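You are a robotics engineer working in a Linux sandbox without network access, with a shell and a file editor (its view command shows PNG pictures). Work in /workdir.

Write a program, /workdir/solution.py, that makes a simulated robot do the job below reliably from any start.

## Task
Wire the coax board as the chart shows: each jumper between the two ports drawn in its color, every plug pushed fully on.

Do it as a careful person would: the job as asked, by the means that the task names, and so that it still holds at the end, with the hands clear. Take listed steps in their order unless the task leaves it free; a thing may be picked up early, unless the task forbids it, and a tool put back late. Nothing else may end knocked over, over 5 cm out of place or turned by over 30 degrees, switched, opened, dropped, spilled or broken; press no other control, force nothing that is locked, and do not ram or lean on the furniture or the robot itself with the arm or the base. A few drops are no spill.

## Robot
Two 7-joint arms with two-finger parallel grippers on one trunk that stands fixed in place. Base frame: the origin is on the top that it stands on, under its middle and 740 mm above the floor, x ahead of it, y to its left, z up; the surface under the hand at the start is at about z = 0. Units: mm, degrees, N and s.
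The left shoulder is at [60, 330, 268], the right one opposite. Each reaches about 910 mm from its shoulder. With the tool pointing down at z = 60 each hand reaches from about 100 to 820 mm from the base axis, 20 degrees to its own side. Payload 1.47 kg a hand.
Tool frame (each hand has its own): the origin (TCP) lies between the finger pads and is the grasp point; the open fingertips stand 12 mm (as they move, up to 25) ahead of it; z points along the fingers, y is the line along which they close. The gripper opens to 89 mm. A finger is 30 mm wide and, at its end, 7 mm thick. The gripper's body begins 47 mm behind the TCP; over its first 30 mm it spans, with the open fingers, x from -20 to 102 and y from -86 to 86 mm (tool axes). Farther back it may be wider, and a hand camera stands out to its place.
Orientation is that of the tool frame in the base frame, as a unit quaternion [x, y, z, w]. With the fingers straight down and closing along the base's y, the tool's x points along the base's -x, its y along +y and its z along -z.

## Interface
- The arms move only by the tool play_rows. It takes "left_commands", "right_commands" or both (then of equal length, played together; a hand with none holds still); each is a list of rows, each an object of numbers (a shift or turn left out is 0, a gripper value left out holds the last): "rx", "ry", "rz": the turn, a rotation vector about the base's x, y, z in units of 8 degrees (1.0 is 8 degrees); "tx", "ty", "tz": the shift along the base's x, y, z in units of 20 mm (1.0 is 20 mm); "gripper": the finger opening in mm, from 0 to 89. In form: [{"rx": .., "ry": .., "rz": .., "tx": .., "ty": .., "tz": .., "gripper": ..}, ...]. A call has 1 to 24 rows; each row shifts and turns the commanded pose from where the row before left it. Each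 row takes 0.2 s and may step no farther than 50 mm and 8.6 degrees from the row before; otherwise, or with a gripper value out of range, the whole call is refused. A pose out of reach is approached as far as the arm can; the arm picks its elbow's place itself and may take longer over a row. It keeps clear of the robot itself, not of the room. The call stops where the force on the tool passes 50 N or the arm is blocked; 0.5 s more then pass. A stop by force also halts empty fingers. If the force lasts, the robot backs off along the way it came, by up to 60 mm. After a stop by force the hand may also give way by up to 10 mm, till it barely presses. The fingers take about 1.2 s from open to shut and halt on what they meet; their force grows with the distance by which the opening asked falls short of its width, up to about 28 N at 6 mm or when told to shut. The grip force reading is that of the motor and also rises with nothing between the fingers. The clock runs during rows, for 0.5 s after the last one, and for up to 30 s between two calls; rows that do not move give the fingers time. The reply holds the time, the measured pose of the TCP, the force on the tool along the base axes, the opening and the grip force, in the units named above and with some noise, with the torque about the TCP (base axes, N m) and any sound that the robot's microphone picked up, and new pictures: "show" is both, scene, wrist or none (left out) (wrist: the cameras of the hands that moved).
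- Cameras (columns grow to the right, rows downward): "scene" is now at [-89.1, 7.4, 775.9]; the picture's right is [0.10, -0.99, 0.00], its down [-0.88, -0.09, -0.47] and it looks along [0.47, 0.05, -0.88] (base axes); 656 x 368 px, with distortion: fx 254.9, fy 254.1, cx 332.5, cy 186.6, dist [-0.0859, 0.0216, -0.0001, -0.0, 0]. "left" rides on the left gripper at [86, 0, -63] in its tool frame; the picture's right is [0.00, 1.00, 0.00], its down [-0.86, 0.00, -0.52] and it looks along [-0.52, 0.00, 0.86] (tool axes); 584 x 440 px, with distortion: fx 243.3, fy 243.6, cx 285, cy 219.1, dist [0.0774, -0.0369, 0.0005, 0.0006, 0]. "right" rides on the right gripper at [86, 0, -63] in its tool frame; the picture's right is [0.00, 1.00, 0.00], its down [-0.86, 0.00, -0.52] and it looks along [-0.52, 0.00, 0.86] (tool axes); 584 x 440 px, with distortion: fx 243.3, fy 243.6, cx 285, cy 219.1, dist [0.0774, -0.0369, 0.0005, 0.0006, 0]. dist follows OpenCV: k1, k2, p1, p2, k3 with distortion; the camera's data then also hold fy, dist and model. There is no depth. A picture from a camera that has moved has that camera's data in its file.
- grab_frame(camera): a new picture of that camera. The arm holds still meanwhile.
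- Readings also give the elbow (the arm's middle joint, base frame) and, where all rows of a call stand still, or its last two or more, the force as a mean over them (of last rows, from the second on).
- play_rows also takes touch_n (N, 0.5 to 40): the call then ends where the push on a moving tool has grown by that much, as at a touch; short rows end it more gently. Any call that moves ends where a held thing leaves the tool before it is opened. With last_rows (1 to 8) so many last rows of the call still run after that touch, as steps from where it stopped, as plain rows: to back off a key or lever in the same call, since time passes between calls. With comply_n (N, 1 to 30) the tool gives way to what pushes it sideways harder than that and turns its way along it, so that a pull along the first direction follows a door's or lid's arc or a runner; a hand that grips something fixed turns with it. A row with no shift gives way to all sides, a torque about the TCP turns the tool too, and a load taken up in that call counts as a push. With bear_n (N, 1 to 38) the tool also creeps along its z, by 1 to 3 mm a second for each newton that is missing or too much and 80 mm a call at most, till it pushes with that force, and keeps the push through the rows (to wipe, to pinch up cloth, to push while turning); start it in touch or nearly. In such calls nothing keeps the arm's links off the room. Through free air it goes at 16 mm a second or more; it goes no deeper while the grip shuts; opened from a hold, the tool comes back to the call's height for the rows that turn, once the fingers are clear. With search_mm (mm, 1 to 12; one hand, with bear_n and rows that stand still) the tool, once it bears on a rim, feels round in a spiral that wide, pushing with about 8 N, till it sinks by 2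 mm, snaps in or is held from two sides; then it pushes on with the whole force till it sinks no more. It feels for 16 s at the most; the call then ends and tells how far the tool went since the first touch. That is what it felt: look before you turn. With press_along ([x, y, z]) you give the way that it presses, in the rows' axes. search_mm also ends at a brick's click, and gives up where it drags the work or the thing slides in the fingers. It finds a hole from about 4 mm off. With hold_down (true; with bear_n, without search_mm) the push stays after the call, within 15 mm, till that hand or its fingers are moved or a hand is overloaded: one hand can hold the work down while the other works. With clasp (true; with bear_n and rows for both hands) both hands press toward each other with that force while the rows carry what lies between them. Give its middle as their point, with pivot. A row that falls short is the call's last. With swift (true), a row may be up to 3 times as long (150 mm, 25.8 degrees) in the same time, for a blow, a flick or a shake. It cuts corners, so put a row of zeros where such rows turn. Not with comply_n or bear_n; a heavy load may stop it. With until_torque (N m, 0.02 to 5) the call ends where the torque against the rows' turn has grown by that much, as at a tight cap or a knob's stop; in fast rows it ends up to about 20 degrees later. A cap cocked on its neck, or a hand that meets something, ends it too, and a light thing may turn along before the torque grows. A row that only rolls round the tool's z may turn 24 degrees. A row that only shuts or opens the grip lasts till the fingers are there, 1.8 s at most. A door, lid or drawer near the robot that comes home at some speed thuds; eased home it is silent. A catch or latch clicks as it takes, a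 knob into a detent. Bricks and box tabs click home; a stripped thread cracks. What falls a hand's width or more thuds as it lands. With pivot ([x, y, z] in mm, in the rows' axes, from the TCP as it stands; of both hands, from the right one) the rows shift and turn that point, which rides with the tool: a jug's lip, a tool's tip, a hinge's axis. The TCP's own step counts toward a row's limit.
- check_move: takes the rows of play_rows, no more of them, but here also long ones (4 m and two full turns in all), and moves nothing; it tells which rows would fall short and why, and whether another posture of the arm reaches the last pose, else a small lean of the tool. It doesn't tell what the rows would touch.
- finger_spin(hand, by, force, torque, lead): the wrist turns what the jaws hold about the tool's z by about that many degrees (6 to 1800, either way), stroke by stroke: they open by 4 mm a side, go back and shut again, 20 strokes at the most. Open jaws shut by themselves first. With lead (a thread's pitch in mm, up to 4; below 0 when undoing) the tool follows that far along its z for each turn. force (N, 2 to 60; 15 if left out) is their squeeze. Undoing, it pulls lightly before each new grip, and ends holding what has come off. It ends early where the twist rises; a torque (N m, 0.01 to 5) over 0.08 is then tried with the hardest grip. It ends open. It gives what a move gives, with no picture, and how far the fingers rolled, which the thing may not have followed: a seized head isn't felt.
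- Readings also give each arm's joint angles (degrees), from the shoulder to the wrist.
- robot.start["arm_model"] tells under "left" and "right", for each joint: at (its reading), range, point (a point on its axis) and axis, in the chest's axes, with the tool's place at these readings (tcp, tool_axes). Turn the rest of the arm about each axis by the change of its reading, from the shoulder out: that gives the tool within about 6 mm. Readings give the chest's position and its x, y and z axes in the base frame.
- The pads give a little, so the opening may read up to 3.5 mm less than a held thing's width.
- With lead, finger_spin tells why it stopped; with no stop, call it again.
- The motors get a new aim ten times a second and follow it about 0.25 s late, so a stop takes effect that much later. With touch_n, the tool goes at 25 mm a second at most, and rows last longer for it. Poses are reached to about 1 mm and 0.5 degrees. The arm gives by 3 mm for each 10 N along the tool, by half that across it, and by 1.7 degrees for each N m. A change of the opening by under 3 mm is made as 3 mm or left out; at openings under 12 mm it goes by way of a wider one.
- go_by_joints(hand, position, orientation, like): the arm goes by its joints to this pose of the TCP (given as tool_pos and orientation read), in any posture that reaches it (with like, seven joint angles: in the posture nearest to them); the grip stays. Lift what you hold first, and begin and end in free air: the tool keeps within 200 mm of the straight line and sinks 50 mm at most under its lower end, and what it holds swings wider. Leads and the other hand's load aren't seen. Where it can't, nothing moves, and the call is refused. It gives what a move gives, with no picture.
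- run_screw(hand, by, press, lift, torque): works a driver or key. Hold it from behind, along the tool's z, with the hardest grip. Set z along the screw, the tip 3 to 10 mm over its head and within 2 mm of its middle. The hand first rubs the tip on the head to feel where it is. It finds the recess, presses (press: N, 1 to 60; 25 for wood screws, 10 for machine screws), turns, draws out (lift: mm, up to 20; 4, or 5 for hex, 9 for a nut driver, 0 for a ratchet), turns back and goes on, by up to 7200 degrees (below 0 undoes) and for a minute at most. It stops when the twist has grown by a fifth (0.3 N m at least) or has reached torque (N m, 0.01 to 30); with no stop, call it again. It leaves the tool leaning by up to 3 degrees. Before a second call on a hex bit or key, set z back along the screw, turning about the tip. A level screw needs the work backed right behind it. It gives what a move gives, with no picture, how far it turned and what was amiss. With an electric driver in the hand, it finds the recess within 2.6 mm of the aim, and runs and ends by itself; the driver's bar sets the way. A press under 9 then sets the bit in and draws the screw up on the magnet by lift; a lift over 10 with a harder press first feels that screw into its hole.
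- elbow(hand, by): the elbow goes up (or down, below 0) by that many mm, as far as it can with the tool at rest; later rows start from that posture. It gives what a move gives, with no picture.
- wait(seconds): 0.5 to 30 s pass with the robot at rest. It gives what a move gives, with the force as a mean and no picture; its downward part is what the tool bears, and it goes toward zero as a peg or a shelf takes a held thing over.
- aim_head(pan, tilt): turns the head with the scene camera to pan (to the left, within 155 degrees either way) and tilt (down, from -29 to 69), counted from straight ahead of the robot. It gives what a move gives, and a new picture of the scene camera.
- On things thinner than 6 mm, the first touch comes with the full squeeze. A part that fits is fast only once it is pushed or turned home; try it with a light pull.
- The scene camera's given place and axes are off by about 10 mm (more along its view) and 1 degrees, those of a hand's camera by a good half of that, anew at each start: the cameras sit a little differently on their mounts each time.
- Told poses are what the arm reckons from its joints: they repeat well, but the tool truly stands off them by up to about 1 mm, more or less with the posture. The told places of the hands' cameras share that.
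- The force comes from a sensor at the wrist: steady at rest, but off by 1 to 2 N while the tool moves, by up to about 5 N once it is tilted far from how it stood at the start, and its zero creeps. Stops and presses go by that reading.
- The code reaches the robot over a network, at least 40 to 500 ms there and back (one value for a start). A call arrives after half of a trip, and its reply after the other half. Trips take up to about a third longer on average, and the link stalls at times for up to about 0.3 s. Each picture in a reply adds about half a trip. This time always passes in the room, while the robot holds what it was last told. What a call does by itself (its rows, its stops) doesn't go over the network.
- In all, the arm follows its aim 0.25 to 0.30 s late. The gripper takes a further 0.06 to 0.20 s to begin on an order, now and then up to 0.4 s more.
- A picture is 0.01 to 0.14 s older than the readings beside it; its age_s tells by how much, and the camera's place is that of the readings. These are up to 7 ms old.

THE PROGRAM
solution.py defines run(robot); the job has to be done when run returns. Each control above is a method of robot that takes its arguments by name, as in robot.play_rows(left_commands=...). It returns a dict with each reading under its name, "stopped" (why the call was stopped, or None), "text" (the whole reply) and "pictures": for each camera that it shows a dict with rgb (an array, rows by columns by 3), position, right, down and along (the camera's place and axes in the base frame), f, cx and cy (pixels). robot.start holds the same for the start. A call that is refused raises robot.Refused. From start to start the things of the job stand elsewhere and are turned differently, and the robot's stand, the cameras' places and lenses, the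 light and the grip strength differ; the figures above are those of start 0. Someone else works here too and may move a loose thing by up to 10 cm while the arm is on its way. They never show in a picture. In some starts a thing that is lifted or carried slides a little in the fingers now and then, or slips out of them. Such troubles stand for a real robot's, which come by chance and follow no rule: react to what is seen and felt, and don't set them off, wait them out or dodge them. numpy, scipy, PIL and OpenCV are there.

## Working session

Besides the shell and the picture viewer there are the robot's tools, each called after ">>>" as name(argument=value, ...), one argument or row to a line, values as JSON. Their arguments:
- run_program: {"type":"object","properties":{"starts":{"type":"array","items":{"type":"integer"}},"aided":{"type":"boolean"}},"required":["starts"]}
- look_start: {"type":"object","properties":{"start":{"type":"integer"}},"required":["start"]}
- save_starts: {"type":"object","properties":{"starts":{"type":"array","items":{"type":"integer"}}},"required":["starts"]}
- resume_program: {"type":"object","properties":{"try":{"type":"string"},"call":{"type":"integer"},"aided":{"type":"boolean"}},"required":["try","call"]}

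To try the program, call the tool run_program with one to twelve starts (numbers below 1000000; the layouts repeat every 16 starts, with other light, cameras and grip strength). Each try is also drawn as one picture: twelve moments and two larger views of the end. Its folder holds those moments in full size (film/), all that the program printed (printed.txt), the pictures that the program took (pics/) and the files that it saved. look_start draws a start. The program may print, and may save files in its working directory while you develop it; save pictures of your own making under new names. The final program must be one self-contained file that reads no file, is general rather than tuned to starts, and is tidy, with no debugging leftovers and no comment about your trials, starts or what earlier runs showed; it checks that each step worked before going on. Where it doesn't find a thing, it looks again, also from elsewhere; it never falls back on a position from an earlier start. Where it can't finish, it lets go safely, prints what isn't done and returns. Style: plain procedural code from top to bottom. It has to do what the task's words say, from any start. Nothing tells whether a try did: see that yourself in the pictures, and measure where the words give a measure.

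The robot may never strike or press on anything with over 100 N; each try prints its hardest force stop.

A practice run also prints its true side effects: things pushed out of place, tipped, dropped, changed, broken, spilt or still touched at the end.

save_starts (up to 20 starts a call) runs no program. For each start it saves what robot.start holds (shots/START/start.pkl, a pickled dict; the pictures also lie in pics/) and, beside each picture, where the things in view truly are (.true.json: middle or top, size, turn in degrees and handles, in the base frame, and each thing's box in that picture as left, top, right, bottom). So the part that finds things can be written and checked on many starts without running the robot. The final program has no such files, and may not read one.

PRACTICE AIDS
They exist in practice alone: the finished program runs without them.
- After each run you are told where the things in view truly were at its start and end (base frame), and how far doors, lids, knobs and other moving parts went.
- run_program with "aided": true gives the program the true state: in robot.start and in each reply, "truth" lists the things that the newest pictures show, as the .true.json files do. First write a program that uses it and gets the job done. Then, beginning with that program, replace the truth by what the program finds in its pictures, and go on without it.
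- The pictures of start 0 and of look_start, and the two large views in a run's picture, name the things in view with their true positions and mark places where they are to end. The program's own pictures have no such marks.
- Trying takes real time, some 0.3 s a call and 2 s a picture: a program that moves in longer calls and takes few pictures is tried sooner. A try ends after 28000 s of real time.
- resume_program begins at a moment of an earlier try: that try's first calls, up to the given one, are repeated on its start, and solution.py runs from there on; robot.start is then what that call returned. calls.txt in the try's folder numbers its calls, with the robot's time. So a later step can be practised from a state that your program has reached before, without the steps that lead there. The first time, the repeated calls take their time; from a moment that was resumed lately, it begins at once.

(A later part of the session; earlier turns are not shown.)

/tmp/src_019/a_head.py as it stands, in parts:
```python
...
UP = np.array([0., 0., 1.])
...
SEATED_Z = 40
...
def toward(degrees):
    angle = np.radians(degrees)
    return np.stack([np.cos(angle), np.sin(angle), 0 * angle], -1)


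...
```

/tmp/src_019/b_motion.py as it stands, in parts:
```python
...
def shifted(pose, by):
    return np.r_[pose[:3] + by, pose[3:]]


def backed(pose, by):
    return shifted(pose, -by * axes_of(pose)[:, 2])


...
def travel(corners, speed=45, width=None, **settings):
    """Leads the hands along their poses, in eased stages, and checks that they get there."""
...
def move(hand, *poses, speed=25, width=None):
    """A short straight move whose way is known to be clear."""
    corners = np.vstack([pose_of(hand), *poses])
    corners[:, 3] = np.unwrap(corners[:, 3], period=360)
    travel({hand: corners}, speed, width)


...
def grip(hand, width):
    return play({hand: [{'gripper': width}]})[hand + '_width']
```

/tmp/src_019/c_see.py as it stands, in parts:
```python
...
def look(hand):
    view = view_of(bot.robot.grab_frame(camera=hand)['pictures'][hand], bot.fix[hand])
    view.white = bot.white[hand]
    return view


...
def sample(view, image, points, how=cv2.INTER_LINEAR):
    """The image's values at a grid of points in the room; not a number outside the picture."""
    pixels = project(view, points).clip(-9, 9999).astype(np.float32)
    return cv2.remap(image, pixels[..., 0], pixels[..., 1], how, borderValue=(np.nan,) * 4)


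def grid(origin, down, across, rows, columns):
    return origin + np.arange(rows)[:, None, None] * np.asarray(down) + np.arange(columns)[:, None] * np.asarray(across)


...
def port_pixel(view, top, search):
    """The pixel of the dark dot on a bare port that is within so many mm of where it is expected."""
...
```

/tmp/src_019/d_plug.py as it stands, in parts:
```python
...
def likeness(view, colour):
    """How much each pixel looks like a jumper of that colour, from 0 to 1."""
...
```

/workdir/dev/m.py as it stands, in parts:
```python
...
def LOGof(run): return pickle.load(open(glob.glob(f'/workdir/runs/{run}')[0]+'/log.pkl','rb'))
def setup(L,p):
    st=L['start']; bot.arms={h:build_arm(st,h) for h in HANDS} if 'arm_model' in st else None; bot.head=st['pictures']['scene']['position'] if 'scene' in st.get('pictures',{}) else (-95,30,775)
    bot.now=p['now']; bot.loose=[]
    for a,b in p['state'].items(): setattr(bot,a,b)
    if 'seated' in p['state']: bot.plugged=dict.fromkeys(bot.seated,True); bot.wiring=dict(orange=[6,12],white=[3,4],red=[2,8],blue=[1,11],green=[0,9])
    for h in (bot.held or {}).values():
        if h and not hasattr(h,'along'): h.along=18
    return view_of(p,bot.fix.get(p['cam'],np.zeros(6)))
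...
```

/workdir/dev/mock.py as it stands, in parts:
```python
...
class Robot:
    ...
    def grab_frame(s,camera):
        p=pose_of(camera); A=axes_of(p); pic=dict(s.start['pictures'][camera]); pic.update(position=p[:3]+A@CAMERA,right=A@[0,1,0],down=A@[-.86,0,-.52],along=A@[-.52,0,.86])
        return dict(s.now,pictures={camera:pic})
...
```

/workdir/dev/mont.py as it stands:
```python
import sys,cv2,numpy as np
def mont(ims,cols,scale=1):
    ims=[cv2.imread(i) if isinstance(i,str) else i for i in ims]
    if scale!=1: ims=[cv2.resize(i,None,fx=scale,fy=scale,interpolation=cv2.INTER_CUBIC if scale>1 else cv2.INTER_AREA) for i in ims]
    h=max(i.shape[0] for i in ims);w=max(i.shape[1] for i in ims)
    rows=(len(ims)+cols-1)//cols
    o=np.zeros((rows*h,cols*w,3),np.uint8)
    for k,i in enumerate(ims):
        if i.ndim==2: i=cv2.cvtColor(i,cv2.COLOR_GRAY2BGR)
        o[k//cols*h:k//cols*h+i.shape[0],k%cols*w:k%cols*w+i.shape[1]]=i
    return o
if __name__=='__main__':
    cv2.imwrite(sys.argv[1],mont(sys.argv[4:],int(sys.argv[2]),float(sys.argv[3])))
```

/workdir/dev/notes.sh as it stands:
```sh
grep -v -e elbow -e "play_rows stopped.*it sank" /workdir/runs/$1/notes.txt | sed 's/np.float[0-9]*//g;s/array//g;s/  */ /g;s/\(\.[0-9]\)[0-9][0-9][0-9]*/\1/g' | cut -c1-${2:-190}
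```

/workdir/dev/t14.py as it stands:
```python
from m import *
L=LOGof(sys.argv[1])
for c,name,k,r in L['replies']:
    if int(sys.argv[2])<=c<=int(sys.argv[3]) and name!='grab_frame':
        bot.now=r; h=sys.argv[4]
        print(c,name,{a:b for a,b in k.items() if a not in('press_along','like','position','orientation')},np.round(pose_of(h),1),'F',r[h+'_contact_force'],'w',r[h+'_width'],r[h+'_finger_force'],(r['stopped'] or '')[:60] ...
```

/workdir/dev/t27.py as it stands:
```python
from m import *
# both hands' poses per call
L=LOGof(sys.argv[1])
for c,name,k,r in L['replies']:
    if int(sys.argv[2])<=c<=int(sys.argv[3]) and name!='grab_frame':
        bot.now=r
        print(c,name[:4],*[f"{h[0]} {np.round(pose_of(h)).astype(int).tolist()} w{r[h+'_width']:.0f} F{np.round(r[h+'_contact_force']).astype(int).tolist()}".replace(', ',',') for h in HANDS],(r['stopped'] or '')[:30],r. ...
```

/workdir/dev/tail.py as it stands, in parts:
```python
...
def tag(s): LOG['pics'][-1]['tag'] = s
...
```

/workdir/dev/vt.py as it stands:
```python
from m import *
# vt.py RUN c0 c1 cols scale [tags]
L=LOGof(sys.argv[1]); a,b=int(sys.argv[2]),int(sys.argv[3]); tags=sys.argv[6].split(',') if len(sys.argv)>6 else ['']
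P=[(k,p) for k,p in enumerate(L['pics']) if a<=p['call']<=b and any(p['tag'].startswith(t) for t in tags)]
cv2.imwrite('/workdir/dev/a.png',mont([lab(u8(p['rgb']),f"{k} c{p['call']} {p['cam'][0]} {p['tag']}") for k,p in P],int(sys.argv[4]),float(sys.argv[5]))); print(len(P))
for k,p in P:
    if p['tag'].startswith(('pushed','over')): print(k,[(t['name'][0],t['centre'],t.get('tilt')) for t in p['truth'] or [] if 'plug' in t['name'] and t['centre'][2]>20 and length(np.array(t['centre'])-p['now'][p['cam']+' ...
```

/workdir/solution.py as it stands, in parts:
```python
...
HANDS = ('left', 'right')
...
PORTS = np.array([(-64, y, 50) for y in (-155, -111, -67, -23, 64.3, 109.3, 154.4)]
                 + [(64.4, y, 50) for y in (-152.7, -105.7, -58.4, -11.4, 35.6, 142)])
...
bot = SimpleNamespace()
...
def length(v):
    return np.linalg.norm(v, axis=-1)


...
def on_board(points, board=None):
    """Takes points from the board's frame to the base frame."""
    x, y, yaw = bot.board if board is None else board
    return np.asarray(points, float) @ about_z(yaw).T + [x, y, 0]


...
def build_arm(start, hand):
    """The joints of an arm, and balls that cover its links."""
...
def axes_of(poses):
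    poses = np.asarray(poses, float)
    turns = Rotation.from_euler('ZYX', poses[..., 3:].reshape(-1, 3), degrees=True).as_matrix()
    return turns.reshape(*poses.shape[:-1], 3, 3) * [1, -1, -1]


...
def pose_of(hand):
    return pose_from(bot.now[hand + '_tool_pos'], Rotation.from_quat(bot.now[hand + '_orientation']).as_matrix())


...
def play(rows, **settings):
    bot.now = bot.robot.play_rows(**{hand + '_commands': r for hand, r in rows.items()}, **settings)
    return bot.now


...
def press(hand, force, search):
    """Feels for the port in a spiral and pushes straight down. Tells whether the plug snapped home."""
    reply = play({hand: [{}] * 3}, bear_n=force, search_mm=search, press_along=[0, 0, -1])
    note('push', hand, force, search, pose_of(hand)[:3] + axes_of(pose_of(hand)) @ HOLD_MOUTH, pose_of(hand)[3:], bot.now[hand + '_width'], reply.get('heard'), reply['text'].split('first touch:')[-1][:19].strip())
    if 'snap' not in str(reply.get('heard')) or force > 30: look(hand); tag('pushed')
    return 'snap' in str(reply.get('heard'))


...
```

View /workdir/dev/a.png

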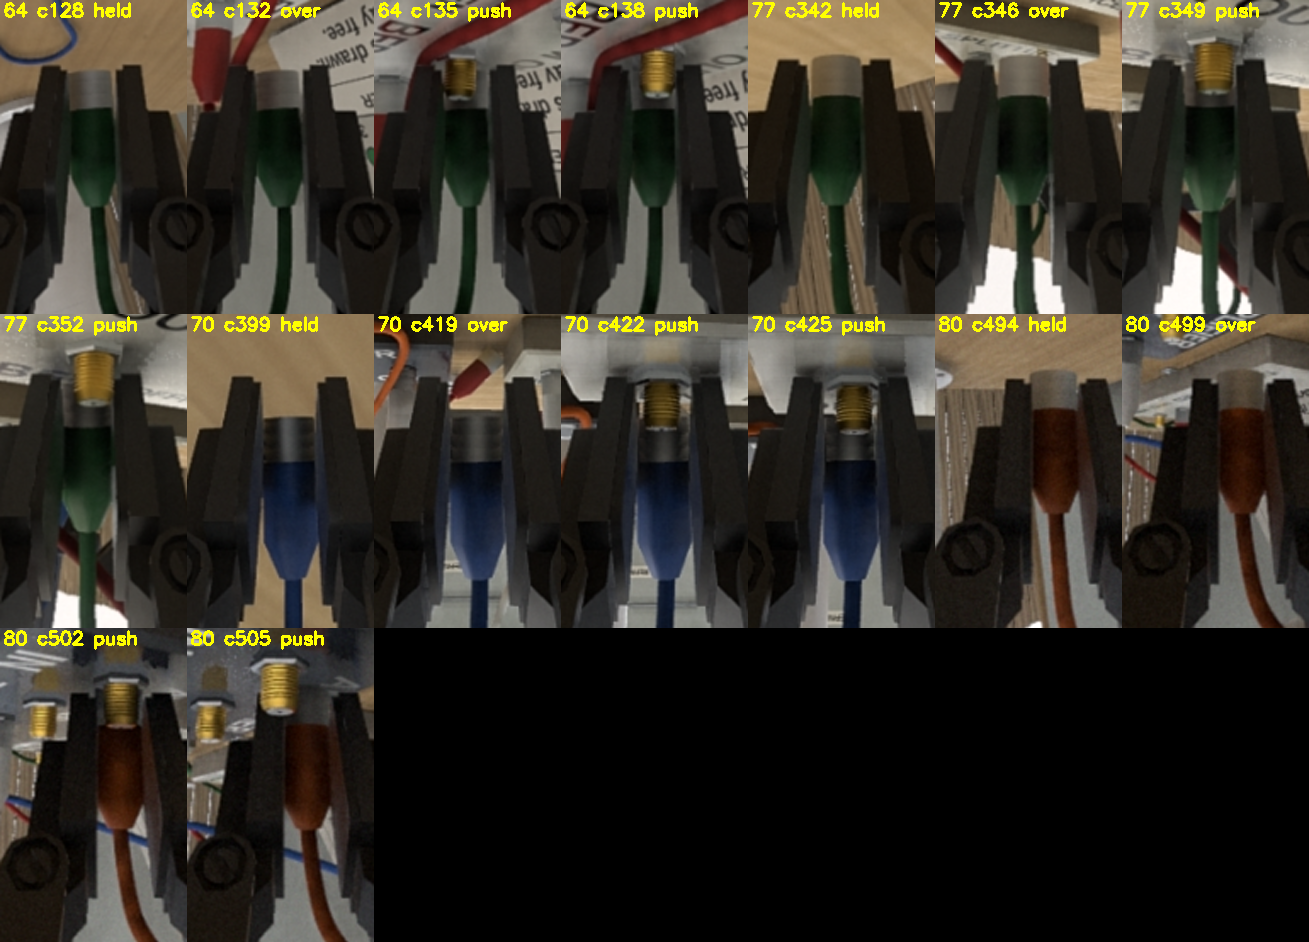

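```bash
cd /workdir/dev; ls -t | head -50 | tr '\n' ' '; grep -l resume * 2>/dev/null; ls ../runs | tr '\n' ' '; echo; for r in 018 019; do for f in ../runs/${r}_start*; do sh notes.sh ${f##*/} 175 | grep -B1 -A0 "push .* 38 1" | grep "push " | sed "s/^/${f##*t} /;s/ [0-9]*s\]//;s/\[//g;s/\]//g;s/  */ /g;s/push //;s/,//g" | cut -c1-100; done; done
```

```text
a.png t29.py t28.py t27.py m1.txt m0.txt v14.txt v5.txt mock.py t26.py t25.py t24.py t23.py t22.py t21.py mrun.sh m.py mock_extra.py tail.py t20.py t19.py t18.py t17.py hang.pkl t16.py t15.py t14.py t13.py t12.py held.py vt.py notes.sh t11.py layouts.pkl layouts.py t10.py t9.py t8.py t7.py v.py t6.py build.sh t5.py t4.py __pycache__ b.png t3.py t2.py t1.py vis0.py 002_start1 003_start1 004_start1 005_start1 006_start1 007_start1 008_start1 009_start0 009_start10 009_start3 009_start5 009_start6 009_start8 010_start1 011_start1 012_start0 012_start13 013_start1 014_start1 015_start1 016_start16 016_start17 016_start19 016_start22 017_start32 017_start33 017_start34 017_start35 017_start36 017_start37 017_start38 017_start39 017_start40 017_start41 017_start42 017_start43 018_start48 018_start49 018_start53 018_start54 018_start55 018_start57 018_start58 018_start59 018_start60 018_start61 018_start62 018_start63 019_start64 019_start65 019_start66 019_start67 019_start68 019_start70 019_start71 019_start72 019_start74 019_start77 019_start78 019_start80 
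48 167 right 28 5 338.06 195.53 44.44 -78.83 39.6 2.04 13.6 None -0.6 -1.5 -1.0
48 169 right 38 1 338. 195.39 44.2 -77.58 39.34 2.21 13.6 None 0.0 0.0 -0.2
48 174 right 38 1 335.63 181.94 56.2 -78.87 33.72 -1.89 6.0 None -2.9 -6.4 -7.7
48 196 right 28 5 338.69 193.3 41.22 -63.78 42.76 1.51 13.6 None 0.9 -3.1 -1.9
48 198 right 38 1 338.72 193.17 40.92 -62.22 42.73 1.85 13.6 None 0.1 -0.1 -0.3
48 203 right 38 1 339.74 182.35 61.55 -63.34 33.25 -1.02 4.1 None -0.4 -5.6 -3.5
53 151 right 28 5 251.38 226.03 42.34 -48.71 37.39 0.9 14.1 None -0.3 -0.4 -3.5
53 153 right 38 1 251.46 226.04 39.59 -49.41 37.8 -0.84 14.1 snap 0.8 0.3 -3.0
53 278 right 28 5 251.67 137.6 40.74 -63.3 39.54 2.51 14.1 None -0.3 -1.6 -6.2
53 280 right 38 1 251.65 138.04 39.63 -63.32 40.34 1.29 14.1 snap 0.7 0.1 -1.5
53 340 right 28 5 251.65 94.19 43.53 -63.38 40.29 2.05 14.4 None 0.1 -1.8 -3.4
53 342 right 38 1 251.48 94.37 41.46 -62.16 40.49 1.76 14.4 None 0.4 0.1 -2.2
53 347 right 38 1 257.73 83.19 59.77 -62.19 33.53 0.7 6.8 snap 1.3 -4.6 -7.2
55 337 left 28 5 379.86 189.04 41.41 62.83 36.93 -2.39 14.1 None -0.9 0.5 -5.6
55 339 left 38 1 379.92 189.02 39.45 61.39 38.23 -1.54 14.1 snap 0.8 0.2 -2.0
59 163 right 28 5 251.61 227.01 43.38 -48.45 36.78 1.39 13.5 None -0.5 -0.4 -2.8
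59 165 right 38 1 251.26 226.77 39.52 -50.27 38.01 -1.78 14.1 snap 1.4 0.4 -3.9
61 214 left 28 5 429.8 142.3 42.99 48.91 36.97 -0.49 14.3 None -0.1 0.2 -3.2
61 216 left 38 1 429.79 142.27 40.1 50.19 37.05 0.91 14.3 snap 0.4 -0.3 -2.8
61 220 right 28 5 301.18 182.63 43.9 -63.05 39.34 2.29 13.5 None -0.2 -1.5 -3.5
61 222 right 38 1 301.13 182.62 43.14 -61.87 39.62 2.26 13.5 None 0.3 0.0 -0.9
61 227 right 38 1 310.21 173.89 65.21 -62.39 27.85 0.19 3.6 None 1.9 -0.1 -3.4
62 142 left 28 5 251.28 311.65 44.12 63.82 38.78 -1.79 14.8 None -0.3 1.3 -4.2
62 144 left 38 1 251.32 311.31 40.77 64.4 40.55 -1.64 14.8 snap 0.4 0.5 -3.5
63 83 right 28 5 251.51 403.67 42.64 -64.48 40.43 0.53 14.8 None 0.6 -1.8 -4.8
63 85 right 38 1 251.4 404.08 39.67 -64.3 41.28 0.79 14.8 snap 0.1 -0.2 -3.0
64 166 right 28 5 245.74 98.55 45.19 -79.95 37.85 0.27 13.5 None -0.4 -1.4 -5.1
64 169 right 38 1 245.76 98.61 44.64 -78.38 36.54 -0.01 13.5 None 0.2 0.1 -0.5
64 174 right 38 1 249.11 88.52 65.16 -79.55 29.1 -2.41 3.9 snap 1.5 -0.1 -4.5
64 335 left 28 5 462.84 318.51 43.23 50.77 37.29 -0.25 14.8 None -0.1 -0.1 -3.0
64 338 left 38 1 462.99 318.35 39.46 48.75 37.6 -0.14 14.8 snap 0.2 0.4 -3.7
64 404 left 38 1 275.63 131.1 42.52 51.33 36.32 0.27 14.3 None -0.1 0.0 -1.0
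64 409 left 38 1 284.62 141.16 63.8 49.32 26.75 -0.06 3.9 snap 2.7 1.3 -2.8
65 155 right 28 5 379.9 389.66 42.43 -64.33 38.1 0.75 14.8 None 0.0 -0.7 -3.6
65 158 right 38 1 379.95 389.52 38.53 -64.88 37.23 -1.74 14.8 snap 0.8 -0.4 -4.2
65 325 left 28 5 380.47 284.16 43.11 34.93 35.23 0.49 14.4 None -0.9 -0.9 -3.4
65 328 left 38 1 380.14 284.01 39.43 36.77 40.33 0.35 14.4 snap 0.9 0.5 -4.4
66 320 left 28 5 380.31 143.08 43.12 47.97 37.2 -0.71 14.8 None -0.1 0.2 -3.3
66 323 left 38 1 380.2 143.48 39.98 52.68 37.69 1.52 14.8 snap 0.4 0.0 -2.6
67 343 right 28 5 251.66 138.04 43.71 -63.65 40.19 1.13 14.7 None 0.3 -1.7 -3.5
67 346 right 38 1 251.61 137.88 42.82 -64.28 35.3 -0.31 14.7 None 0.1 0.0 -1.0
67 351 right 38 1 257.34 126.66 60.79 -63.56 33.85 0.1 4.0 snap 2.3 -4.8 -6.9
67 417 right 28 5 251.86 93.58 44.32 -64.06 40.93 0.8 13.6 None 0.7 -2.1 -3.7
67 420 right 38 1 251.88 92.81 37.02 -65.56 36.31 -0.67 13.6 snap 0.7 -1.3 -8.0
68 252 right 28 5 252.28 181.81 41.07 -63.39 39.9 1.69 14.8 None 0.1 -1.8 -5.9
68 255 right 38 1 252. 181.26 39.05 -66.77 35.5 -1.84 14.8 snap 0.4 -0.4 -2.3
70 450 right 28 5 251.92 139.32 42.61 -79.12 40.15 1.65 13.6 None -0.3 -1.8 -4.1
70 453 right 38 1 251.78 139. 38.82 -81.12 35.28 -1.27 13.6 snap 0.0 -0.5 -3.7
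71 232 right 28 5 379.79 388.23 42.85 -79.16 40.51 0.54 14.3 None 0.2 -2.0 -4.2
71 235 right 38 1 379.88 388.19 41.42 -80.08 35.29 0.94 14.3 None -0.6 -0.5 -2.1
72 145 right 28 5 380.18 389.62 44.2 -63.11 40. 2.43 14.7 None -0.4 -2.5 -4.1
72 148 right 38 1 380.27 389.42 43.01 -64.26 35.09 -1.32 14.7 None 0.1 -0.1 -1.7
72 153 right 38 1 382.41 380.8 65.82 -65.65 25.04 0.48 4.5 None -0.1 0.4 -0.9
72 352 right 28 5 252.16 137.78 40.94 -62.75 37.32 1.2 14.4 None -0.3 -0.1 -4.7
72 355 right 38 1 251.61 137.57 39.32 -67.58 35.8 -3.6 14.4 snap 0.7 0.8 -1.4
77 155 right 28 5 430.12 388.7 43.38 -78.43 39.87 2.13 14.1 None -0.7 -2.1 -3.7
77 158 right 38 1 430.16 388.57 40.99 -81.32 36. -0.85 14.1 None -0.2 -0.5 -2.6
77 163 right 38 1 432.06 377.53 63.41 -81.71 26.9 -0.18 3.5 snap 2.0 0.4 -1.0
78 147 right 28 5 380.17 389.84 43.5 -63.24 39.98 2.56 14.7 None -0.5 -2.1 -3.6
78 150 right 38 1 380.19 389.58 41.01 -65.39 35.22 -0.77 14.7 None -0.5 -0.2 -2.7
80 324 left 28 5 399.21 254.81 43.16 81.08 37.55 -0.29 14.0 None -0.1 0.1 -3.5
80 327 left 38 1 399.34 255.05 39.36 79.66 35.71 -0.09 14.0 snap -0.1 -0.3 -3.9
80 389 left 38 1 276.21 132.19 43.15 50.64 36.64 -0.34 14.8 None -0.2 -0.1 0.2
80 394 left 38 1 281.63 139.99 68.62 50.6 24.96 0.17 4.4 None 0.6 -0.6 -1.0
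```

```bash
cd /workdir/dev; cat > resume.py <<'E'
"""resume.py RUN CALL test.py : solution.py = src + state of that run at its last picture up to CALL + test"""
from m import *
import base64,os
L=LOGof(sys.argv[1]); p=[p for p in L['pics'] if p['call']<=int(sys.argv[2])][-1]
st=dict(p['state'],arms={h:build_arm(L['start'],h) for h in HANDS},head=L['start']['pictures']['scene']['position'],loose=[],side={},missed=[],attempt=0)
print('state of call',p['call'],p['tag'],st['plugged'],{h:v and (v.ready,v.port) for h,v in st['held'].items()})
src=''.join(open(f).read() for f in sorted(glob.glob('/workdir/src/[a-z]_*.py')))
open('/workdir/solution.py','w').write(src+f'''
import pickle as _p, base64 as _b
def run(robot):
    vars(bot).update(_p.loads(_b.b64decode({base64.b64encode(pickle.dumps(st))!r})))
    bot.robot, bot.now, bot.random, bot.popped = robot, robot.start, np.random.default_rng(0), False
    test()
'''+open(sys.argv[3]).read()+open('/workdir/dev/tail.py').read())
E
cat > x1.py <<'E'
def show(hand, what=''):
    p = pose_of(hand)
    print(what, (p[:3] + axes_of(p) @ bot.held[hand].mouth).round(1), p[3:].round(1), 'F', bot.now[hand + '_contact_force'], 'T', bot.now[hand + '_wrist_torque'], bot.now[hand + '_width'], bot.now.get('heard') or '', (bot.now['stopped'] or '')[-40:])
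def truth(hand):
    r = bot.robot.grab_frame(camera=hand)
    print([(t['centre'], t.get('tilt')) for t in r.get('truth') or [] if 'plug' in t['name'] and length(np.array(t['centre']) - pose_of(hand)[:3]) < 40])
def test():
    hand = 'right'
    print(on_board(PORTS[12], bot.boards[hand]), bot.held[hand].mouth, bot.held[hand].axis)
    play({hand: [{}] * 3}); show(hand, 'start'); truth(hand)
    press(hand, 10, 5); show(hand, 'found'); truth(hand)
    for k in range(8):
        play({hand: [{'tz': -2 / 20}] + [{}] * 3}); show(hand, k)
        if k % 2: truth(hand)
        if bot.now.get('heard') or bot.now['stopped']: break
    truth(hand)
E
python3 t14.py 019_start72 142 146 right | cut -c1-150; python3 resume.py 019_start72 144 x1.py
```

```text
142 play_rows {'bear_n': 28, 'search_mm': 5} [382.7 384.4 103.5 -64.7  37.9  -0.1] F [-0.1, 0.0, 0.3] w 14.7 28.0 stopped in row 3 (left hand): it san
144 play_rows {} [382.5 384.9  88.9 -64.8  36.9  -0.2] F [0.0, 0.2, 0.1] w 14.7 28.0  None
145 play_rows {'bear_n': 28, 'search_mm': 5} [382.7 381.7  78.4 -63.1  40.    2.4] F [0.2, -0.3, 0.3] w 14.7 27.8 stopped in row 3 (right hand): it sa
state of call 143 over {4: True, 3: True, 6: True} {'left': (True, 6), 'right': (True, None)}
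```

>>> resume_program(
  try="019_start72",
  call=144,
  aided=true,
)

```text
start 72: the program ran to its end; ended at 396 s after 18 calls; force stops 0; side effects: cx orange lead a is still touched; cx orange lead b is still touched; cx orange lead is still touched; picture: runs/020_start72/film.png
truly, at the start (base frame, mm): orange coax jumper middle [102.0, -98.0, 3.0]; orange coax plug middle [107.0, 8.0, 7.0], turned 61.0 degrees; orange coax plug middle [153.0, -5.0, 7.0], turned 14.0 degrees; white coax jumper middle [292.0, 581.0, 3.0]; white coax plug middle [286.0, 474.0, 7.0], turned 19.0 degrees; white coax plug middle [333.0, 482.0, 7.0], turned -176.0 degrees; blue coax jumper middle [439.0, -71.0, 3.0]; blue coax plug middle [363.0, 3.0, 7.0], turned 76.0 degrees; blue coax plug middle [403.0, 30.0, 7.0], turned 44.0 degrees; green coax jumper middle [380.0, 658.0, 3.0]; green coax plug middle [364.0, 553.0, 7.0], turned 14.0 degrees; green coax plug middle [412.0, 556.0, 7.0], turned 179.0 degrees; wiring chart middle [614.0, 245.0, 133.0], turned -86.0 degrees
truly, at the end (base frame, mm): orange coax jumper middle [339.0, 440.0, 116.0]; orange coax plug middle [380.0, 389.0, 63.0], turned 76.0 degrees; orange coax plug middle [252.0, 403.0, 59.0], turned -31.0 degrees; white coax jumper middle [194.0, 267.0, 94.0]; white coax plug middle [252.0, 226.0, 59.0], turned -81.0 degrees; white coax plug middle [252.0, 313.0, 59.0], turned 131.0 degrees; red coax jumper middle [92.0, 503.0, 3.0]; blue coax jumper middle [439.0, -71.0, 3.0]; blue coax plug middle [363.0, 3.0, 7.0], turned 76.0 degrees; blue coax plug middle [403.0, 30.0, 7.0], turned 44.0 degrees; green coax jumper middle [380.0, 658.0, 3.0]; green coax plug middle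 [364.0, 553.0, 7.0], turned 14.0 degrees; green coax plug middle [412.0, 556.0, 7.0], turned 179.0 degrees; wiring chart middle [614.0, 245.0, 133.0], turned -86.0 degrees
[379.53 391.09  50.  ] [15.85  0.   32.14] [-0.61  0.   -0.79]
start [379.3 391.1  53.9] [-64.8  36.9  -0.2] F [0.0, 0.3, 0.1] T [-0.05, 0.03, 0.02] 14.7  
[([379.0, 391.0, 74.0], 0)]
found [380.3 389.7  44.3] [-63.2  39.6   1.6] F [-0.1, 0.0, 0.3] T [-0.01, 0.08, 0.0] 14.7  e commanded pose is now the measured one
[([380.0, 389.0, 64.0], 3)]
0 [380.3 389.7  44.3] [-63.2  39.6   1.6] F [-0.8, -1.4, 3.0] T [-0.06, 0.1, 0.02] 14.7  
1 [380.3 389.7  44.3] [-63.2  39.6   1.6] F [-1.5, -2.9, 5.4] T [-0.1, 0.13, 0.03] 14.7  
[([380.0, 389.0, 64.0], 3)]
2 [380.3 389.8  44.3] [-63.2  39.8   1.6] F [-2.3, -4.7, 7.9] T [-0.14, 0.15, 0.04] 14.7  
3 [380.3 389.8  44.3] [-63.2  39.8   1.6] F [-3.2, -6.2, 10.3] T [-0.18, 0.17, 0.06] 14.7  
[([380.0, 389.0, 64.0], 3)]
4 [380.2 389.8  44.3] [-63.2  39.9   1.5] F [-3.9, -7.9, 12.8] T [-0.22, 0.22, 0.06] 14.7  
5 [380.3 389.8  44.2] [-63.2  39.9   1.5] F [-4.6, -9.3, 15.1] T [-0.26, 0.26, 0.08] 14.7  
[([380.0, 389.0, 64.0], 3)]
6 [380.3 389.7  43.4] [-63.2  39.9   1.5] F [-5.1, -10.5, 17.0] T [-0.29, 0.28, 0.09] 14.7  
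7 [380.4 389.7  43.1] [-63.2  40.    1.4] F [-5.8, -12.0, 18.9] T [-0.32, 0.32, 0.09] 14.7  
[([380.0, 389.0, 63.0], 2)]
[([380.0, 389.0, 63.0], 2)]
```

```bash
cd /workdir/dev; cat > x1.py <<'E'
def show(hand, what=''):
    p = pose_of(hand)
    print(what, (p[:3] + axes_of(p) @ bot.held[hand].mouth).round(1), p[3:].round(1), 'F', bot.now[hand + '_contact_force'], 'T', bot.now[hand + '_wrist_torque'], bot.now[hand + '_width'], bot.now.get('heard') or '', (bot.now['stopped'] or '')[-40:])
def truth(hand):
    r = bot.robot.grab_frame(camera=hand)
    print([(t['centre'], t.get('tilt')) for t in r.get('truth') or [] if 'plug' in t['name'] and length(np.array(t['centre']) - pose_of(hand)[:3]) < 40])
def test():
    hand = 'right'
    upright = pose_of(hand); upright[4] += 1
    press(hand, 8, 5); show(hand, 'found'); truth(hand)
    for k in range(16):
        now = pose_of(hand); f = np.array(bot.now[hand + '_contact_force'])
        turn = .7 * Rotation.from_matrix(axes_of(upright) @ axes_of(now).T).as_rotvec(degrees=True)
        shift = np.r_[.3 * f[:2], -2]
        row = dict(zip(('tx', 'ty', 'tz', 'rx', 'ry', 'rz'), np.r_[shift / 20, turn / 8].tolist()))
        play({hand: [row] + [{}] * 2}, pivot=(axes_of(now) @ bot.held[hand].mouth).tolist()); show(hand, k)
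        if bot.now.get('heard') or bot.now['stopped']: break
    truth(hand)
E
python3 resume.py 019_start72 144 x1.py
```

```text
state of call 143 over {4: True, 3: True, 6: True} {'left': (True, 6), 'right': (True, None)}
```

>>> resume_program(
  try="019_start72",
  call=144,
  aided=true,
)

```text
start 72: the program ran to its end; ended at 396 s after 16 calls; force stops 0; side effects: cx orange lead a is still touched; cx orange lead b is still touched; cx orange lead is still touched; picture: runs/021_start72/film.png
truly, at the start (base frame, mm): orange coax jumper middle [102.0, -98.0, 3.0]; orange coax plug middle [107.0, 8.0, 7.0], turned 61.0 degrees; orange coax plug middle [153.0, -5.0, 7.0], turned 14.0 degrees; white coax jumper middle [292.0, 581.0, 3.0]; white coax plug middle [286.0, 474.0, 7.0], turned 19.0 degrees; white coax plug middle [333.0, 482.0, 7.0], turned -176.0 degrees; blue coax jumper middle [439.0, -71.0, 3.0]; blue coax plug middle [363.0, 3.0, 7.0], turned 76.0 degrees; blue coax plug middle [403.0, 30.0, 7.0], turned 44.0 degrees; green coax jumper middle [380.0, 658.0, 3.0]; green coax plug middle [364.0, 553.0, 7.0], turned 14.0 degrees; green coax plug middle [412.0, 556.0, 7.0], turned 179.0 degrees; wiring chart middle [614.0, 245.0, 133.0], turned -86.0 degrees
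truly, at the end (base frame, mm): orange coax jumper middle [339.0, 441.0, 114.0]; orange coax plug middle [380.0, 390.0, 59.0], turned 76.0 degrees; orange coax plug middle [252.0, 403.0, 59.0], turned -31.0 degrees; white coax jumper middle [194.0, 267.0, 94.0]; white coax plug middle [252.0, 226.0, 59.0], turned -81.0 degrees; white coax plug middle [252.0, 313.0, 59.0], turned 131.0 degrees; red coax jumper middle [92.0, 503.0, 3.0]; red coax plug middle [119.0, 400.0, 7.0], turned 47.0 degrees; red coax plug middle [162.0, 422.0, 7.0], turned -159.0 degrees; blue coax jumper middle [439.0, -71.0, 3.0]; blue coax plug middle [363.0, 3.0, 7.0], turned 76.0 degrees; blue coax plug middle [403.0, 30.0, 7.0], turned 44.0 degrees; green coax jumper middle [380.0, 658.0, 3.0]; green coax plug middle [364.0, 553.0, 7.0], turned 14.0 degrees; green coax plug middle [412.0, 556.0, 7.0], turned 179.0 degrees; wiring chart middle [614.0, 245.0, 133.0], turned -86.0 degrees
found [380.2 389.7  44.8] [-63.5  38.    1.4] F [0.4, 0.1, 0.1] T [0.0, 0.06, 0.01] 14.7  e commanded pose is now the measured one
[([380.0, 390.0, 65.0], 2)]
0 [380.3 389.7  44.8] [-64.2  38.2   0.3] F [-0.3, -1.6, 3.0] T [0.01, 0.08, 0.01] 14.7  
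1 [380.2 389.6  44.8] [-64.9  37.9  -0. ] F [-1.2, -2.9, 5.5] T [-0.04, 0.11, 0.03] 14.7  
2 [380.2 389.6  44.8] [-64.7  38.1   0.3] F [-0.6, -1.2, 6.6] T [0.03, 0.09, -0.02] 14.7  
3 [380.2 389.7  44.8] [-64.7  38.1  -0.2] F [-1.1, -2.0, 8.7] T [0.01, 0.13, 0.01] 14.7  
4 [380.2 389.7  44.7] [-64.7  38.1  -0.1] F [0.0, 0.7, 9.7] T [0.1, 0.16, 0.05] 14.7  
5 [380.3 389.7  44.4] [-64.7  37.9  -0.1] F [-1.3, -3.4, 12.6] T [-0.02, 0.16, 0.03] 14.7  
6 [380.3 389.7  44.3] [-64.8  38.   -0.2] F [-1.6, -2.5, 13.6] T [0.01, 0.18, 0.03] 14.7  
7 [380.2 389.5  43.9] [-64.8  38.    0. ] F [-0.8, 0.4, 14.7] T [0.09, 0.14, 0.04] 14.7  
8 [380.2 389.5  43.6] [-64.8  38.    0. ] F [-1.6, -1.3, 17.0] T [0.05, 0.16, 0.04] 14.7  
9 [380.2 389.7  43.5] [-64.9  37.8  -0.3] F [-1.0, -1.0, 18.4] T [0.06, 0.16, 0.03] 14.7  
10 [380.2 389.7  43.4] [-64.9  37.8  -0.3] F [-1.6, -2.3, 20.3] T [0.01, 0.2, 0.05] 14.7  
11 [380.3 389.6  38.9] [-64.8  38.    0. ] F [0.6, 0.9, 16.8] T [0.1, 0.18, 0.02] 14.7 snap 
[([380.0, 390.0, 59.0], 0)]
```

```bash
cd /workdir/dev; for s in 64 80 65 66 67 68 71 72 74 77 78 70; do echo -n "$s: "; sh notes.sh 019_start$s 300 | grep -e "] bare" -e "heard: .*pop" | sed 's/.*\] bare/bare/;s/^\[\([0-9]*\).*pop.*/pop@\1/;s/\.//g' | tr '\n' ' '; python3 - <<E
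from m import *
print([c for c,n,k,r in LOGof('019_start$s')['replies'] if 'pop' in str(r.get('heard'))])
E
done; python3 vt.py 019_start70 455 480 2 1.1 check
```

```text
64: bare [0 0 0 0 0 2 0 2 0 0 3 0 0] []
80: pop@264 pop@273 bare [2 0 0 0 0 2 0 2 0 4 4 0 0] bare [0 0 0 0 0 2 0 2 0 0 3 0 0] [264, 273]
65: pop@266 bare [0 0 0 0 0 2 0 2 2 0 4 0 0] bare [0 0 0 0 0 2 0 2 1 0 3 0 0] [266]
66: pop@147 bare [0 0 0 0 0 1 0 0 0 0 1 0 0] [147]
67: pop@248 bare [0 0 0 0 0 1 0 2 0 0 4 0 0] [248]
68: pop@190 bare [0 0 0 0 1 0 2 2 0 0 3 0 0] pop@409 bare [0 0 0 0 0 2 0 2 0 0 3 0 0] [190, 409]
71: bare [0 0 0 0 0 2 0 2 0 0 3 0 0] bare [0 0 0 0 0 2 0 2 0 0 1 0 0] []
72: pop@169 bare [0 0 0 0 0 2 0 2 0 0 3 0 0] [169]
74: pop@300 bare [0 0 0 0 0 1 0 2 2 0 4 0 0] bare [0 0 0 0 0 1 0 2 2 0 4 0 0] [300]
77: bare [0 0 0 0 1 2 0 2 0 0 2 0 0] []
78: bare [0 0 0 0 0 2 0 2 0 0 4 0 1] bare [0 0 0 0 0 2 0 2 0 0 2 0 0] []
70: pop@251 bare [0 0 0 0 0 2 0 2 1 0 3 0 0] [251]
4
```

View /workdir/dev/a.png

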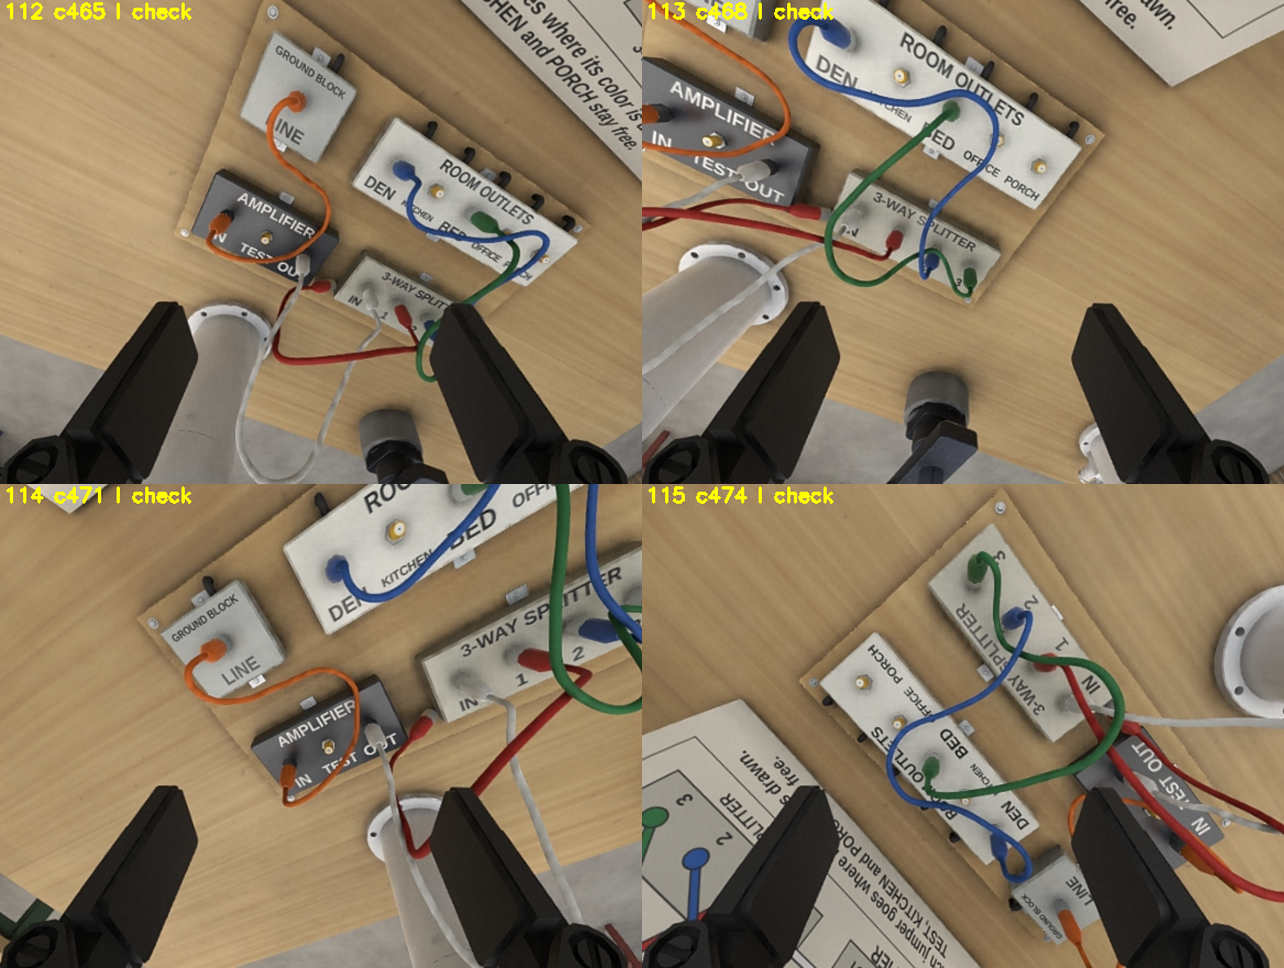

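```bash
cd /workdir/dev; cat > t30.py <<'E'
from m import *
import os
out={}
for d in sorted(glob.glob('/workdir/runs/01[89]_start*')):
    if d.endswith('48'): continue
    L=LOGof(os.path.basename(d)); P=[p for p in L['pics'] if p['tag']=='check'][:4]
    M=[];B=[]
    for p in P:
        v=setup(L,p); v.white=bot.white['left']; m=np.zeros(13); b=np.zeros(13)
        for colour,ports in bot.wiring.items():
            like=likeness(v,colour)
            for port in ports:
                top=on_board([*PORTS[port,:2],SEATED_Z],bot.boards['left'])
                boot=top+grid(np.array([-3,-3,18]),(3,0,0),(0,3,0),3,3)
                m[port]=np.nan_to_num(np.concatenate([sample(v,like,boot),sample(v,like,boot+8*UP)])).mean()
                b[port]=port_pixel(v,top+10*UP,2) is not None
        M.append(m);B.append(b)
    M=np.array(M);B=np.array(B); used=[6,12,3,4,2,8,1,11,0,9]
    print(d[-2:],' '.join(f"{int(np.sort(M[:,k])[-1]*9.9)}{int(np.sort(M[:,k])[-2]*9.9)}{'*'*int(B[:,k].sum())}" for k in used))
E
python3 t30.py
```

```text
49 99 99 85 98 99 99 99 98 99 99
53 99 99 88 95 99 99 99 99 99 99
54 99 99 98 88 99 99 98 99 99 99
55 00** 99 99 99 99 99 99 99 99 99
57 99 99 99* 87* 99 99 99 99 99 99
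58 99 99 98 88 99 99 99 99 99 99
59 99 99 99 97 99 99 99 99 99 99
60 99 99 98 99 99 99 99 99 99 99
61 99 99 66 98 99 99 99 99 99 99
62 99 99 86 98 99 99 99 99 99 99
63 99 99 98 99 99 99 99 99 99 99
64 99 99 99 98 99 99 99 99 99 99
65 99 99 94 54 99 00** 99 99 99 99
66 99 99 87 95 99 99 99 99 99 99
67 99 99 87 97 99 99 99 99 99 98
68 00** 99 77 99* 99 99 99 99 99 99
70 99 99 99 99 99 00* 99 99 99 99
71 99 99 92 98 99 99 99 97 99 99
72 99 99 77 88 99 99 99 99 99 99
74 99 99 99 96 99 00** 99 99 99 99
77 99 99 98 97* 99 99 99 99 99 99
78 99 99* 96 99 99 97 99 99 99 99
80 99 99 98 88 99 99 99 99 00** 00****
```

```bash
cd /workdir/dev; sh notes.sh 019_start70 140 | grep -B5 -m1 "each other" | cut -c1-140; python3 t27.py 019_start70 395 404; echo; sh notes.sh 019_start80 140 | grep -v "^c$" | grep -B7 -A8 -m1 "held thing left" | cut -c1-140; python3 t27.py 019_start80 126 140
```

```text
[350 1009s] took 13.6 28.0
[361 1041s] hang right [ 306.18 -112.53 70.08] [362. -80.6 356.9 29.78 25.14 -0.13] [(([ 311.07, -105.94, 74.22]), ([-0.2 , 0.04, 0.98]), (0
[361 1041s] near -20 41.5
[363 1046s] hang3 [-0.18 0.22 -0.17] [-0.19 0.03 0.98] 0.9 0.9
[365 1052s] took 14.8 27.8
[366 1052s] TROUBLE blue jumper the hands are in each other's way ['go_on', 'wire', 'level_hands', 'plan']
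395 play l [325,-58,122,60,-6,-17] w46 F[0,0,0] r [322,-198,391,100,-25,0] w14 F[1,0,0]  
397 play l [302,-108,96,60,-5,-18] w46 F[0,0,0] r [322,-198,391,100,-25,0] w14 F[1,0,0]  
398 play l [302,-107,96,60,-5,-18] w15 F[0,0,0] r [322,-198,391,100,-25,0] w14 F[1,0,0]  
400 play l [344,-60,356,55,25,0] w15 F[0,0,-1] r [352,-144,125,145,-15,0] w14 F[1,0,0]  
401 play l [344,-60,356,55,25,0] w15 F[0,0,-1] r [352,-145,125,145,-15,0] w60 F[1,0,0]  
402 play l [344,-60,356,55,25,0] w15 F[0,0,-1] r [409,-185,125,145,-15,0] w60 F[1,0,0]  
403 go_b l [344,-61,355,55,25,0] w15 F[0,0,0] r [409,-185,125,145,-15,0] w60 F[1,0,0]  
404 play l [344,-60,356,55,25,0] w15 F[0,0,-1] r [384,-183,155,45,0,0] w89 F[1,0,0]  

[141 414s] hang3 [-0.16 0. -0.04] [-0.37 -0.09 0.92] 0.9 0.9
[143 419s] took 0.0 21.3
[150 434s] hang left [234.65 -79.53 109.02] [ 284.8 -107.5 384.2 -30.22 25.44 -0.17] [(([235.39, -81.56, 107.47]), ([-0.36, -0.07, 0.93]), (
[150 434s] near 35 210.5
[152 439s] hang3 [-0.08 -0.14 -0.04] [-0.36 -0.08 0.93] 0.9 0.9
[154 445s] took 11.6 28.3
[156 449s] ports [404.37 85.73 74.32 80. 37.99 0. ] [245.66 93.78 75.09 -80. 37.71 0. ]
[157 449s] play_rows stopped: stopped in row 8 (left hand): the held thing left the tool; the commanded pose is now the measured one heard: 
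[157 452s] TROUBLE green jumper the arm was stopped: stopped in row 8 (left hand): the held thing left the tool; the commanded pose is now t
[169 489s] hang left [221.85 -77.36 100.83] [ 233.2 -140.4 387.9 -79.78 24.58 0.07] [(([224.18, -90.25, 110.53]), ([-0.3 , 0.27, 0.92]), (0.
[169 489s] near 50 1.8
[171 494s] hang3 [-0.03 -0.04 -0.14] [-0.29 0.27 0.92] 0.9 0.9
[173 500s] took 14.8 28.0
[176 506s] ports [404.35 85.6 73.86 80. 37.85 0. ] [245.66 93.78 75.09 -80. 37.71 0. ]
[181 521s] push left 28 5 [402.79 77.54 39.15] [79.94 38.32 0.46] 14.4 snap [0.3, 0.8, -7.7]
[184 529s] push right 28 5 [244.34 100.3 41.1 ] [-79.14 37.9 0.64] 13.7 snap [0.1, -0.6, -7.2]
127 play l [268,-7,240,60,30,0] w89 F[1,-1,1] r [285,-108,384,-30,25,0] w14 F[0,0,-1]  
129 play l [280,-39,156,31,16,-8] w46 F[1,-1,0] r [285,-108,384,-30,25,0] w14 F[0,0,-1]  
131 play l [234,-70,130,31,16,-9] w46 F[1,-1,0] r [285,-108,384,-30,25,0] w14 F[0,0,-1]  
132 play l [234,-70,130,31,16,-9] w0 F[1,-1,0] r [285,-107,384,-30,25,0] w14 F[0,0,-1]  
133 play l [234,-70,130,31,16,-9] w46 F[1,-1,0] r [285,-108,384,-30,25,0] w14 F[0,0,0]  
134 play l [280,-38,156,31,16,-9] w46 F[1,-1,1] r [285,-107,384,-30,25,0] w14 F[0,0,-1]  
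135 play l [308,-46,255,20,30,0] w89 F[0,-1,1] r [285,-108,384,-30,25,0] w14 F[0,0,-1]  
136 wait l [308,-46,255,20,30,0] w89 F[0,-1,1] r [285,-108,384,-30,25,0] w14 F[0,0,-1]  
138 play l [249,3,256,80,30,0] w89 F[2,-2,1] r [285,-107,384,-30,25,0] w14 F[0,0,-1]  
140 play l [279,-45,151,31,17,-9] w46 F[1,-1,0] r [285,-108,384,-30,25,0] w14 F[0,0,-1]  
```

```bash
cd /workdir/dev; cat > t31.py <<'E'
from m import *
for run in sys.argv[1:]:
    L=LOGof(run); out=[]
    for c,name,k,r in L['replies']:
        if r.get('stopped') and ('touch_n' in k and k['touch_n']!=10 or 'passed' in r['stopped'] or '018' in run and 'bear_n' not in k and 'touch_n' not in k):
            h='left' if 'left hand' in r['stopped'] else 'right'; bot.now=r; p=pose_of(h)
            F=np.array(r[h+'_contact_force']);T=np.array(r[h+'_wrist_torque'])*1000
            r0=np.cross(F,T)/(F@F)
            out.append(f"{c}{h[0]} z{p[2]:.0f} F{length(F):.0f} ({r0@toward(p[3]):.0f},{r0@toward(p[3]+90):.0f},{r0[2]:.0f})")
    print(run[-2:],' | '.join(out[:7]))
E
python3 t31.py 019_start{64,80,65,68,70,71,72,74,78} 018_start55; sh notes.sh 018_start55 170 | grep -B4 -A1 "stopped" | head -14 | cut -c1-170
```

```text
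64 417r z200 F2 (-29,-25,-6) | 418r z194 F3 (-38,-21,-35) | 419r z186 F3 (-25,-16,2) | 420r z202 F5 (-18,-12,-10) | 421r z206 F6 (-19,-16,-9) | 422r z198 F3 (-27,-19,3) | 423r z205 F3 (-30,-21,-15)
80 186l z188 F3 (30,-67,147) | 187l z184 F2 (-118,-103,45) | 188l z174 F3 (-90,15,-41) | 189l z178 F5 (-13,-11,2) | 190l z184 F6 (6,-17,16) | 191l z178 F2 (7,-48,62) | 192l z176 F3 (-43,-33,6)
65 263l z199 F3 (-18,-26,9) | 264l z203 F2 (-13,-30,4) | 265l z205 F5 (-9,-0,1) | 268r z233 F1 (-24,-27,-4)
68 151l z216 F3 (50,21,9) | 152l z211 F5 (16,7,5) | 153l z203 F9 (2,-4,1) | 154l z210 F6 (18,3,2) | 155l z211 F8 (12,1,1) | 156l z205 F7 (12,-12,10) | 157l z210 F6 (15,-8,7)
70 246l z197 F3 (-10,-0,3) | 247l z201 F3 (-5,1,-0) | 248l z203 F4 (-1,11,-0) | 249l z208 F7 (-1,11,0) | 250l z209 F8 (-1,13,0) | 251l z211 F1 (-27,27,26) | 252l z224 F1 (-22,13,11)
71 483r z116 F1 (37,25,70) | 484r z123 F2 (2,37,33) | 485r z116 F4 (-3,25,4)
72 162l z222 F2 (-3,-28,9) | 163l z217 F2 (-15,-23,-8) | 164l z210 F7 (-14,-15,-9) | 165l z221 F4 (-6,-26,3) | 166l z223 F6 (-15,-21,-1) | 167l z215 F4 (-9,-22,-5) | 168l z209 F8 (-8,-16,-4)
74 160r z127 F1 (86,12,107) | 297l z198 F1 (-18,-60,84) | 298l z203 F3 (-17,-8,4) | 299l z206 F1 (-69,-59,58) | 302r z151 F2 (6,-7,86) | 303r z163 F3 (-10,12,81) | 304r z235 F1 (63,13,98)
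78 160l z220 F2 (-60,60,26) | 161l z215 F3 (-28,2,-13) | 162l z206 F7 (-11,-6,-8) | 163l z215 F7 (-41,-9,-5) | 164l z217 F8 (-35,-8,-3) | 165l z220 F3 (-23,2,-6) | 166l z213 F6 (-29,-14,-10)
55 158l z208 F1 (235,32,154) | 160l z214 F5 (85,-58,-23) | 161l z233 F26 (18,24,7)
[145 392s] ports [254.65 318.58 74.25 65. 37.96 0. ] [256.68 220.25 74.47 -50. 37.92 0. ]
[150 408s] push left 28 5 [251.36 310.94 38.86] [65.15 38.42 0.16] 14.1 snap [0.4, 0.2, -6.8]
c
[153 414s] push right 28 5 [252.12 225.58 39.7 ] [-50.22 37.92 -0.52] 14.1 snap [0.4, -0.1, -6.7]
[158 423s] play_rows stopped: stopped in row 7 (left hand): the arm was blocked; the commanded pose is now the measured one heard: None
[158 425s] TROUBLE white jumper the arm was stopped: stopped in row 7 (left hand): the arm was blocked; the commanded pose is now the measured one ['go_on', 'wire', 'free
[160 426s] play_rows stopped: stopped in row 5 (left hand): the force on the tool passed its limit at 62 N (the readings are from after the stop); the commanded pose is n
[160 428s] TROUBLE white jumper the arm was stopped: stopped in row 5 (left hand): the force on the tool passed its limit at 62 N (the readings are from after the stop); 
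[161 428s] play_rows stopped: stopped in row 6 (left hand): the force on the tool passed its limit at 53 N (the readings are from after the stop); the commanded pose is n
[161 430s] TROUBLE white jumper the arm was stopped: stopped in row 6 (left hand): the force on the tool passed its limit at 53 N (the readings are from after the stop); 
[171 455s] close red [(([138.1 , 477.74, 6.9 ]), ([-0.17, 0.98, -0.05]), (0.95), (0.93)), (([185.25, 482.54, 6.3 ]), ([-0.12, 0.99, -0.03]), (0.89), (0.9))]
--
[339 913s] push left 38 1 [379.92 189.02 39.45] [61.39 38.23 -1.54] 14.1 snap [0.8, 0.2, -2.0]
c
```

```bash
cd /workdir/dev; cat > x2.py <<'E'
def show(hand, what=''):
    print(what, pose_of(hand).round(0), 'F', bot.now[hand + '_contact_force'], 'T', bot.now[hand + '_wrist_torque'], bot.now[hand + '_width'], bot.now.get('heard') or '', (bot.now['stopped'] or '')[:20])
def test():
    hand = 'left'; bot.plugged[12] = True; bot.held = dict.fromkeys(HANDS)
    look('left'); tag('x')
    grip('right', 28)
    move('right', backed(pose_of('right'), 70), shifted(backed(pose_of('right'), 70), [0, -40, 90]))
    look('right'); tag('x')
    start = pose_of(hand)
    grip(hand, 28)
    for goal in (shifted(start, -30 * UP), np.r_[start[:3] - 30 * UP, start[3], 0, 0], np.r_[start[:3] + 50 * UP, start[3], 0, 0]):
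        try: travel({hand: np.array([pose_of(hand), goal])}, 20, touch_n=8)
        except Trouble: pass
        show(hand); look('right'); tag('x')
    look('left'); tag('x')
E
python3 resume.py 019_start68 151 x2.py
```

```text
state of call 147 over {4: True, 3: True, 6: True} {'left': (True, 6), 'right': (True, None)}
```

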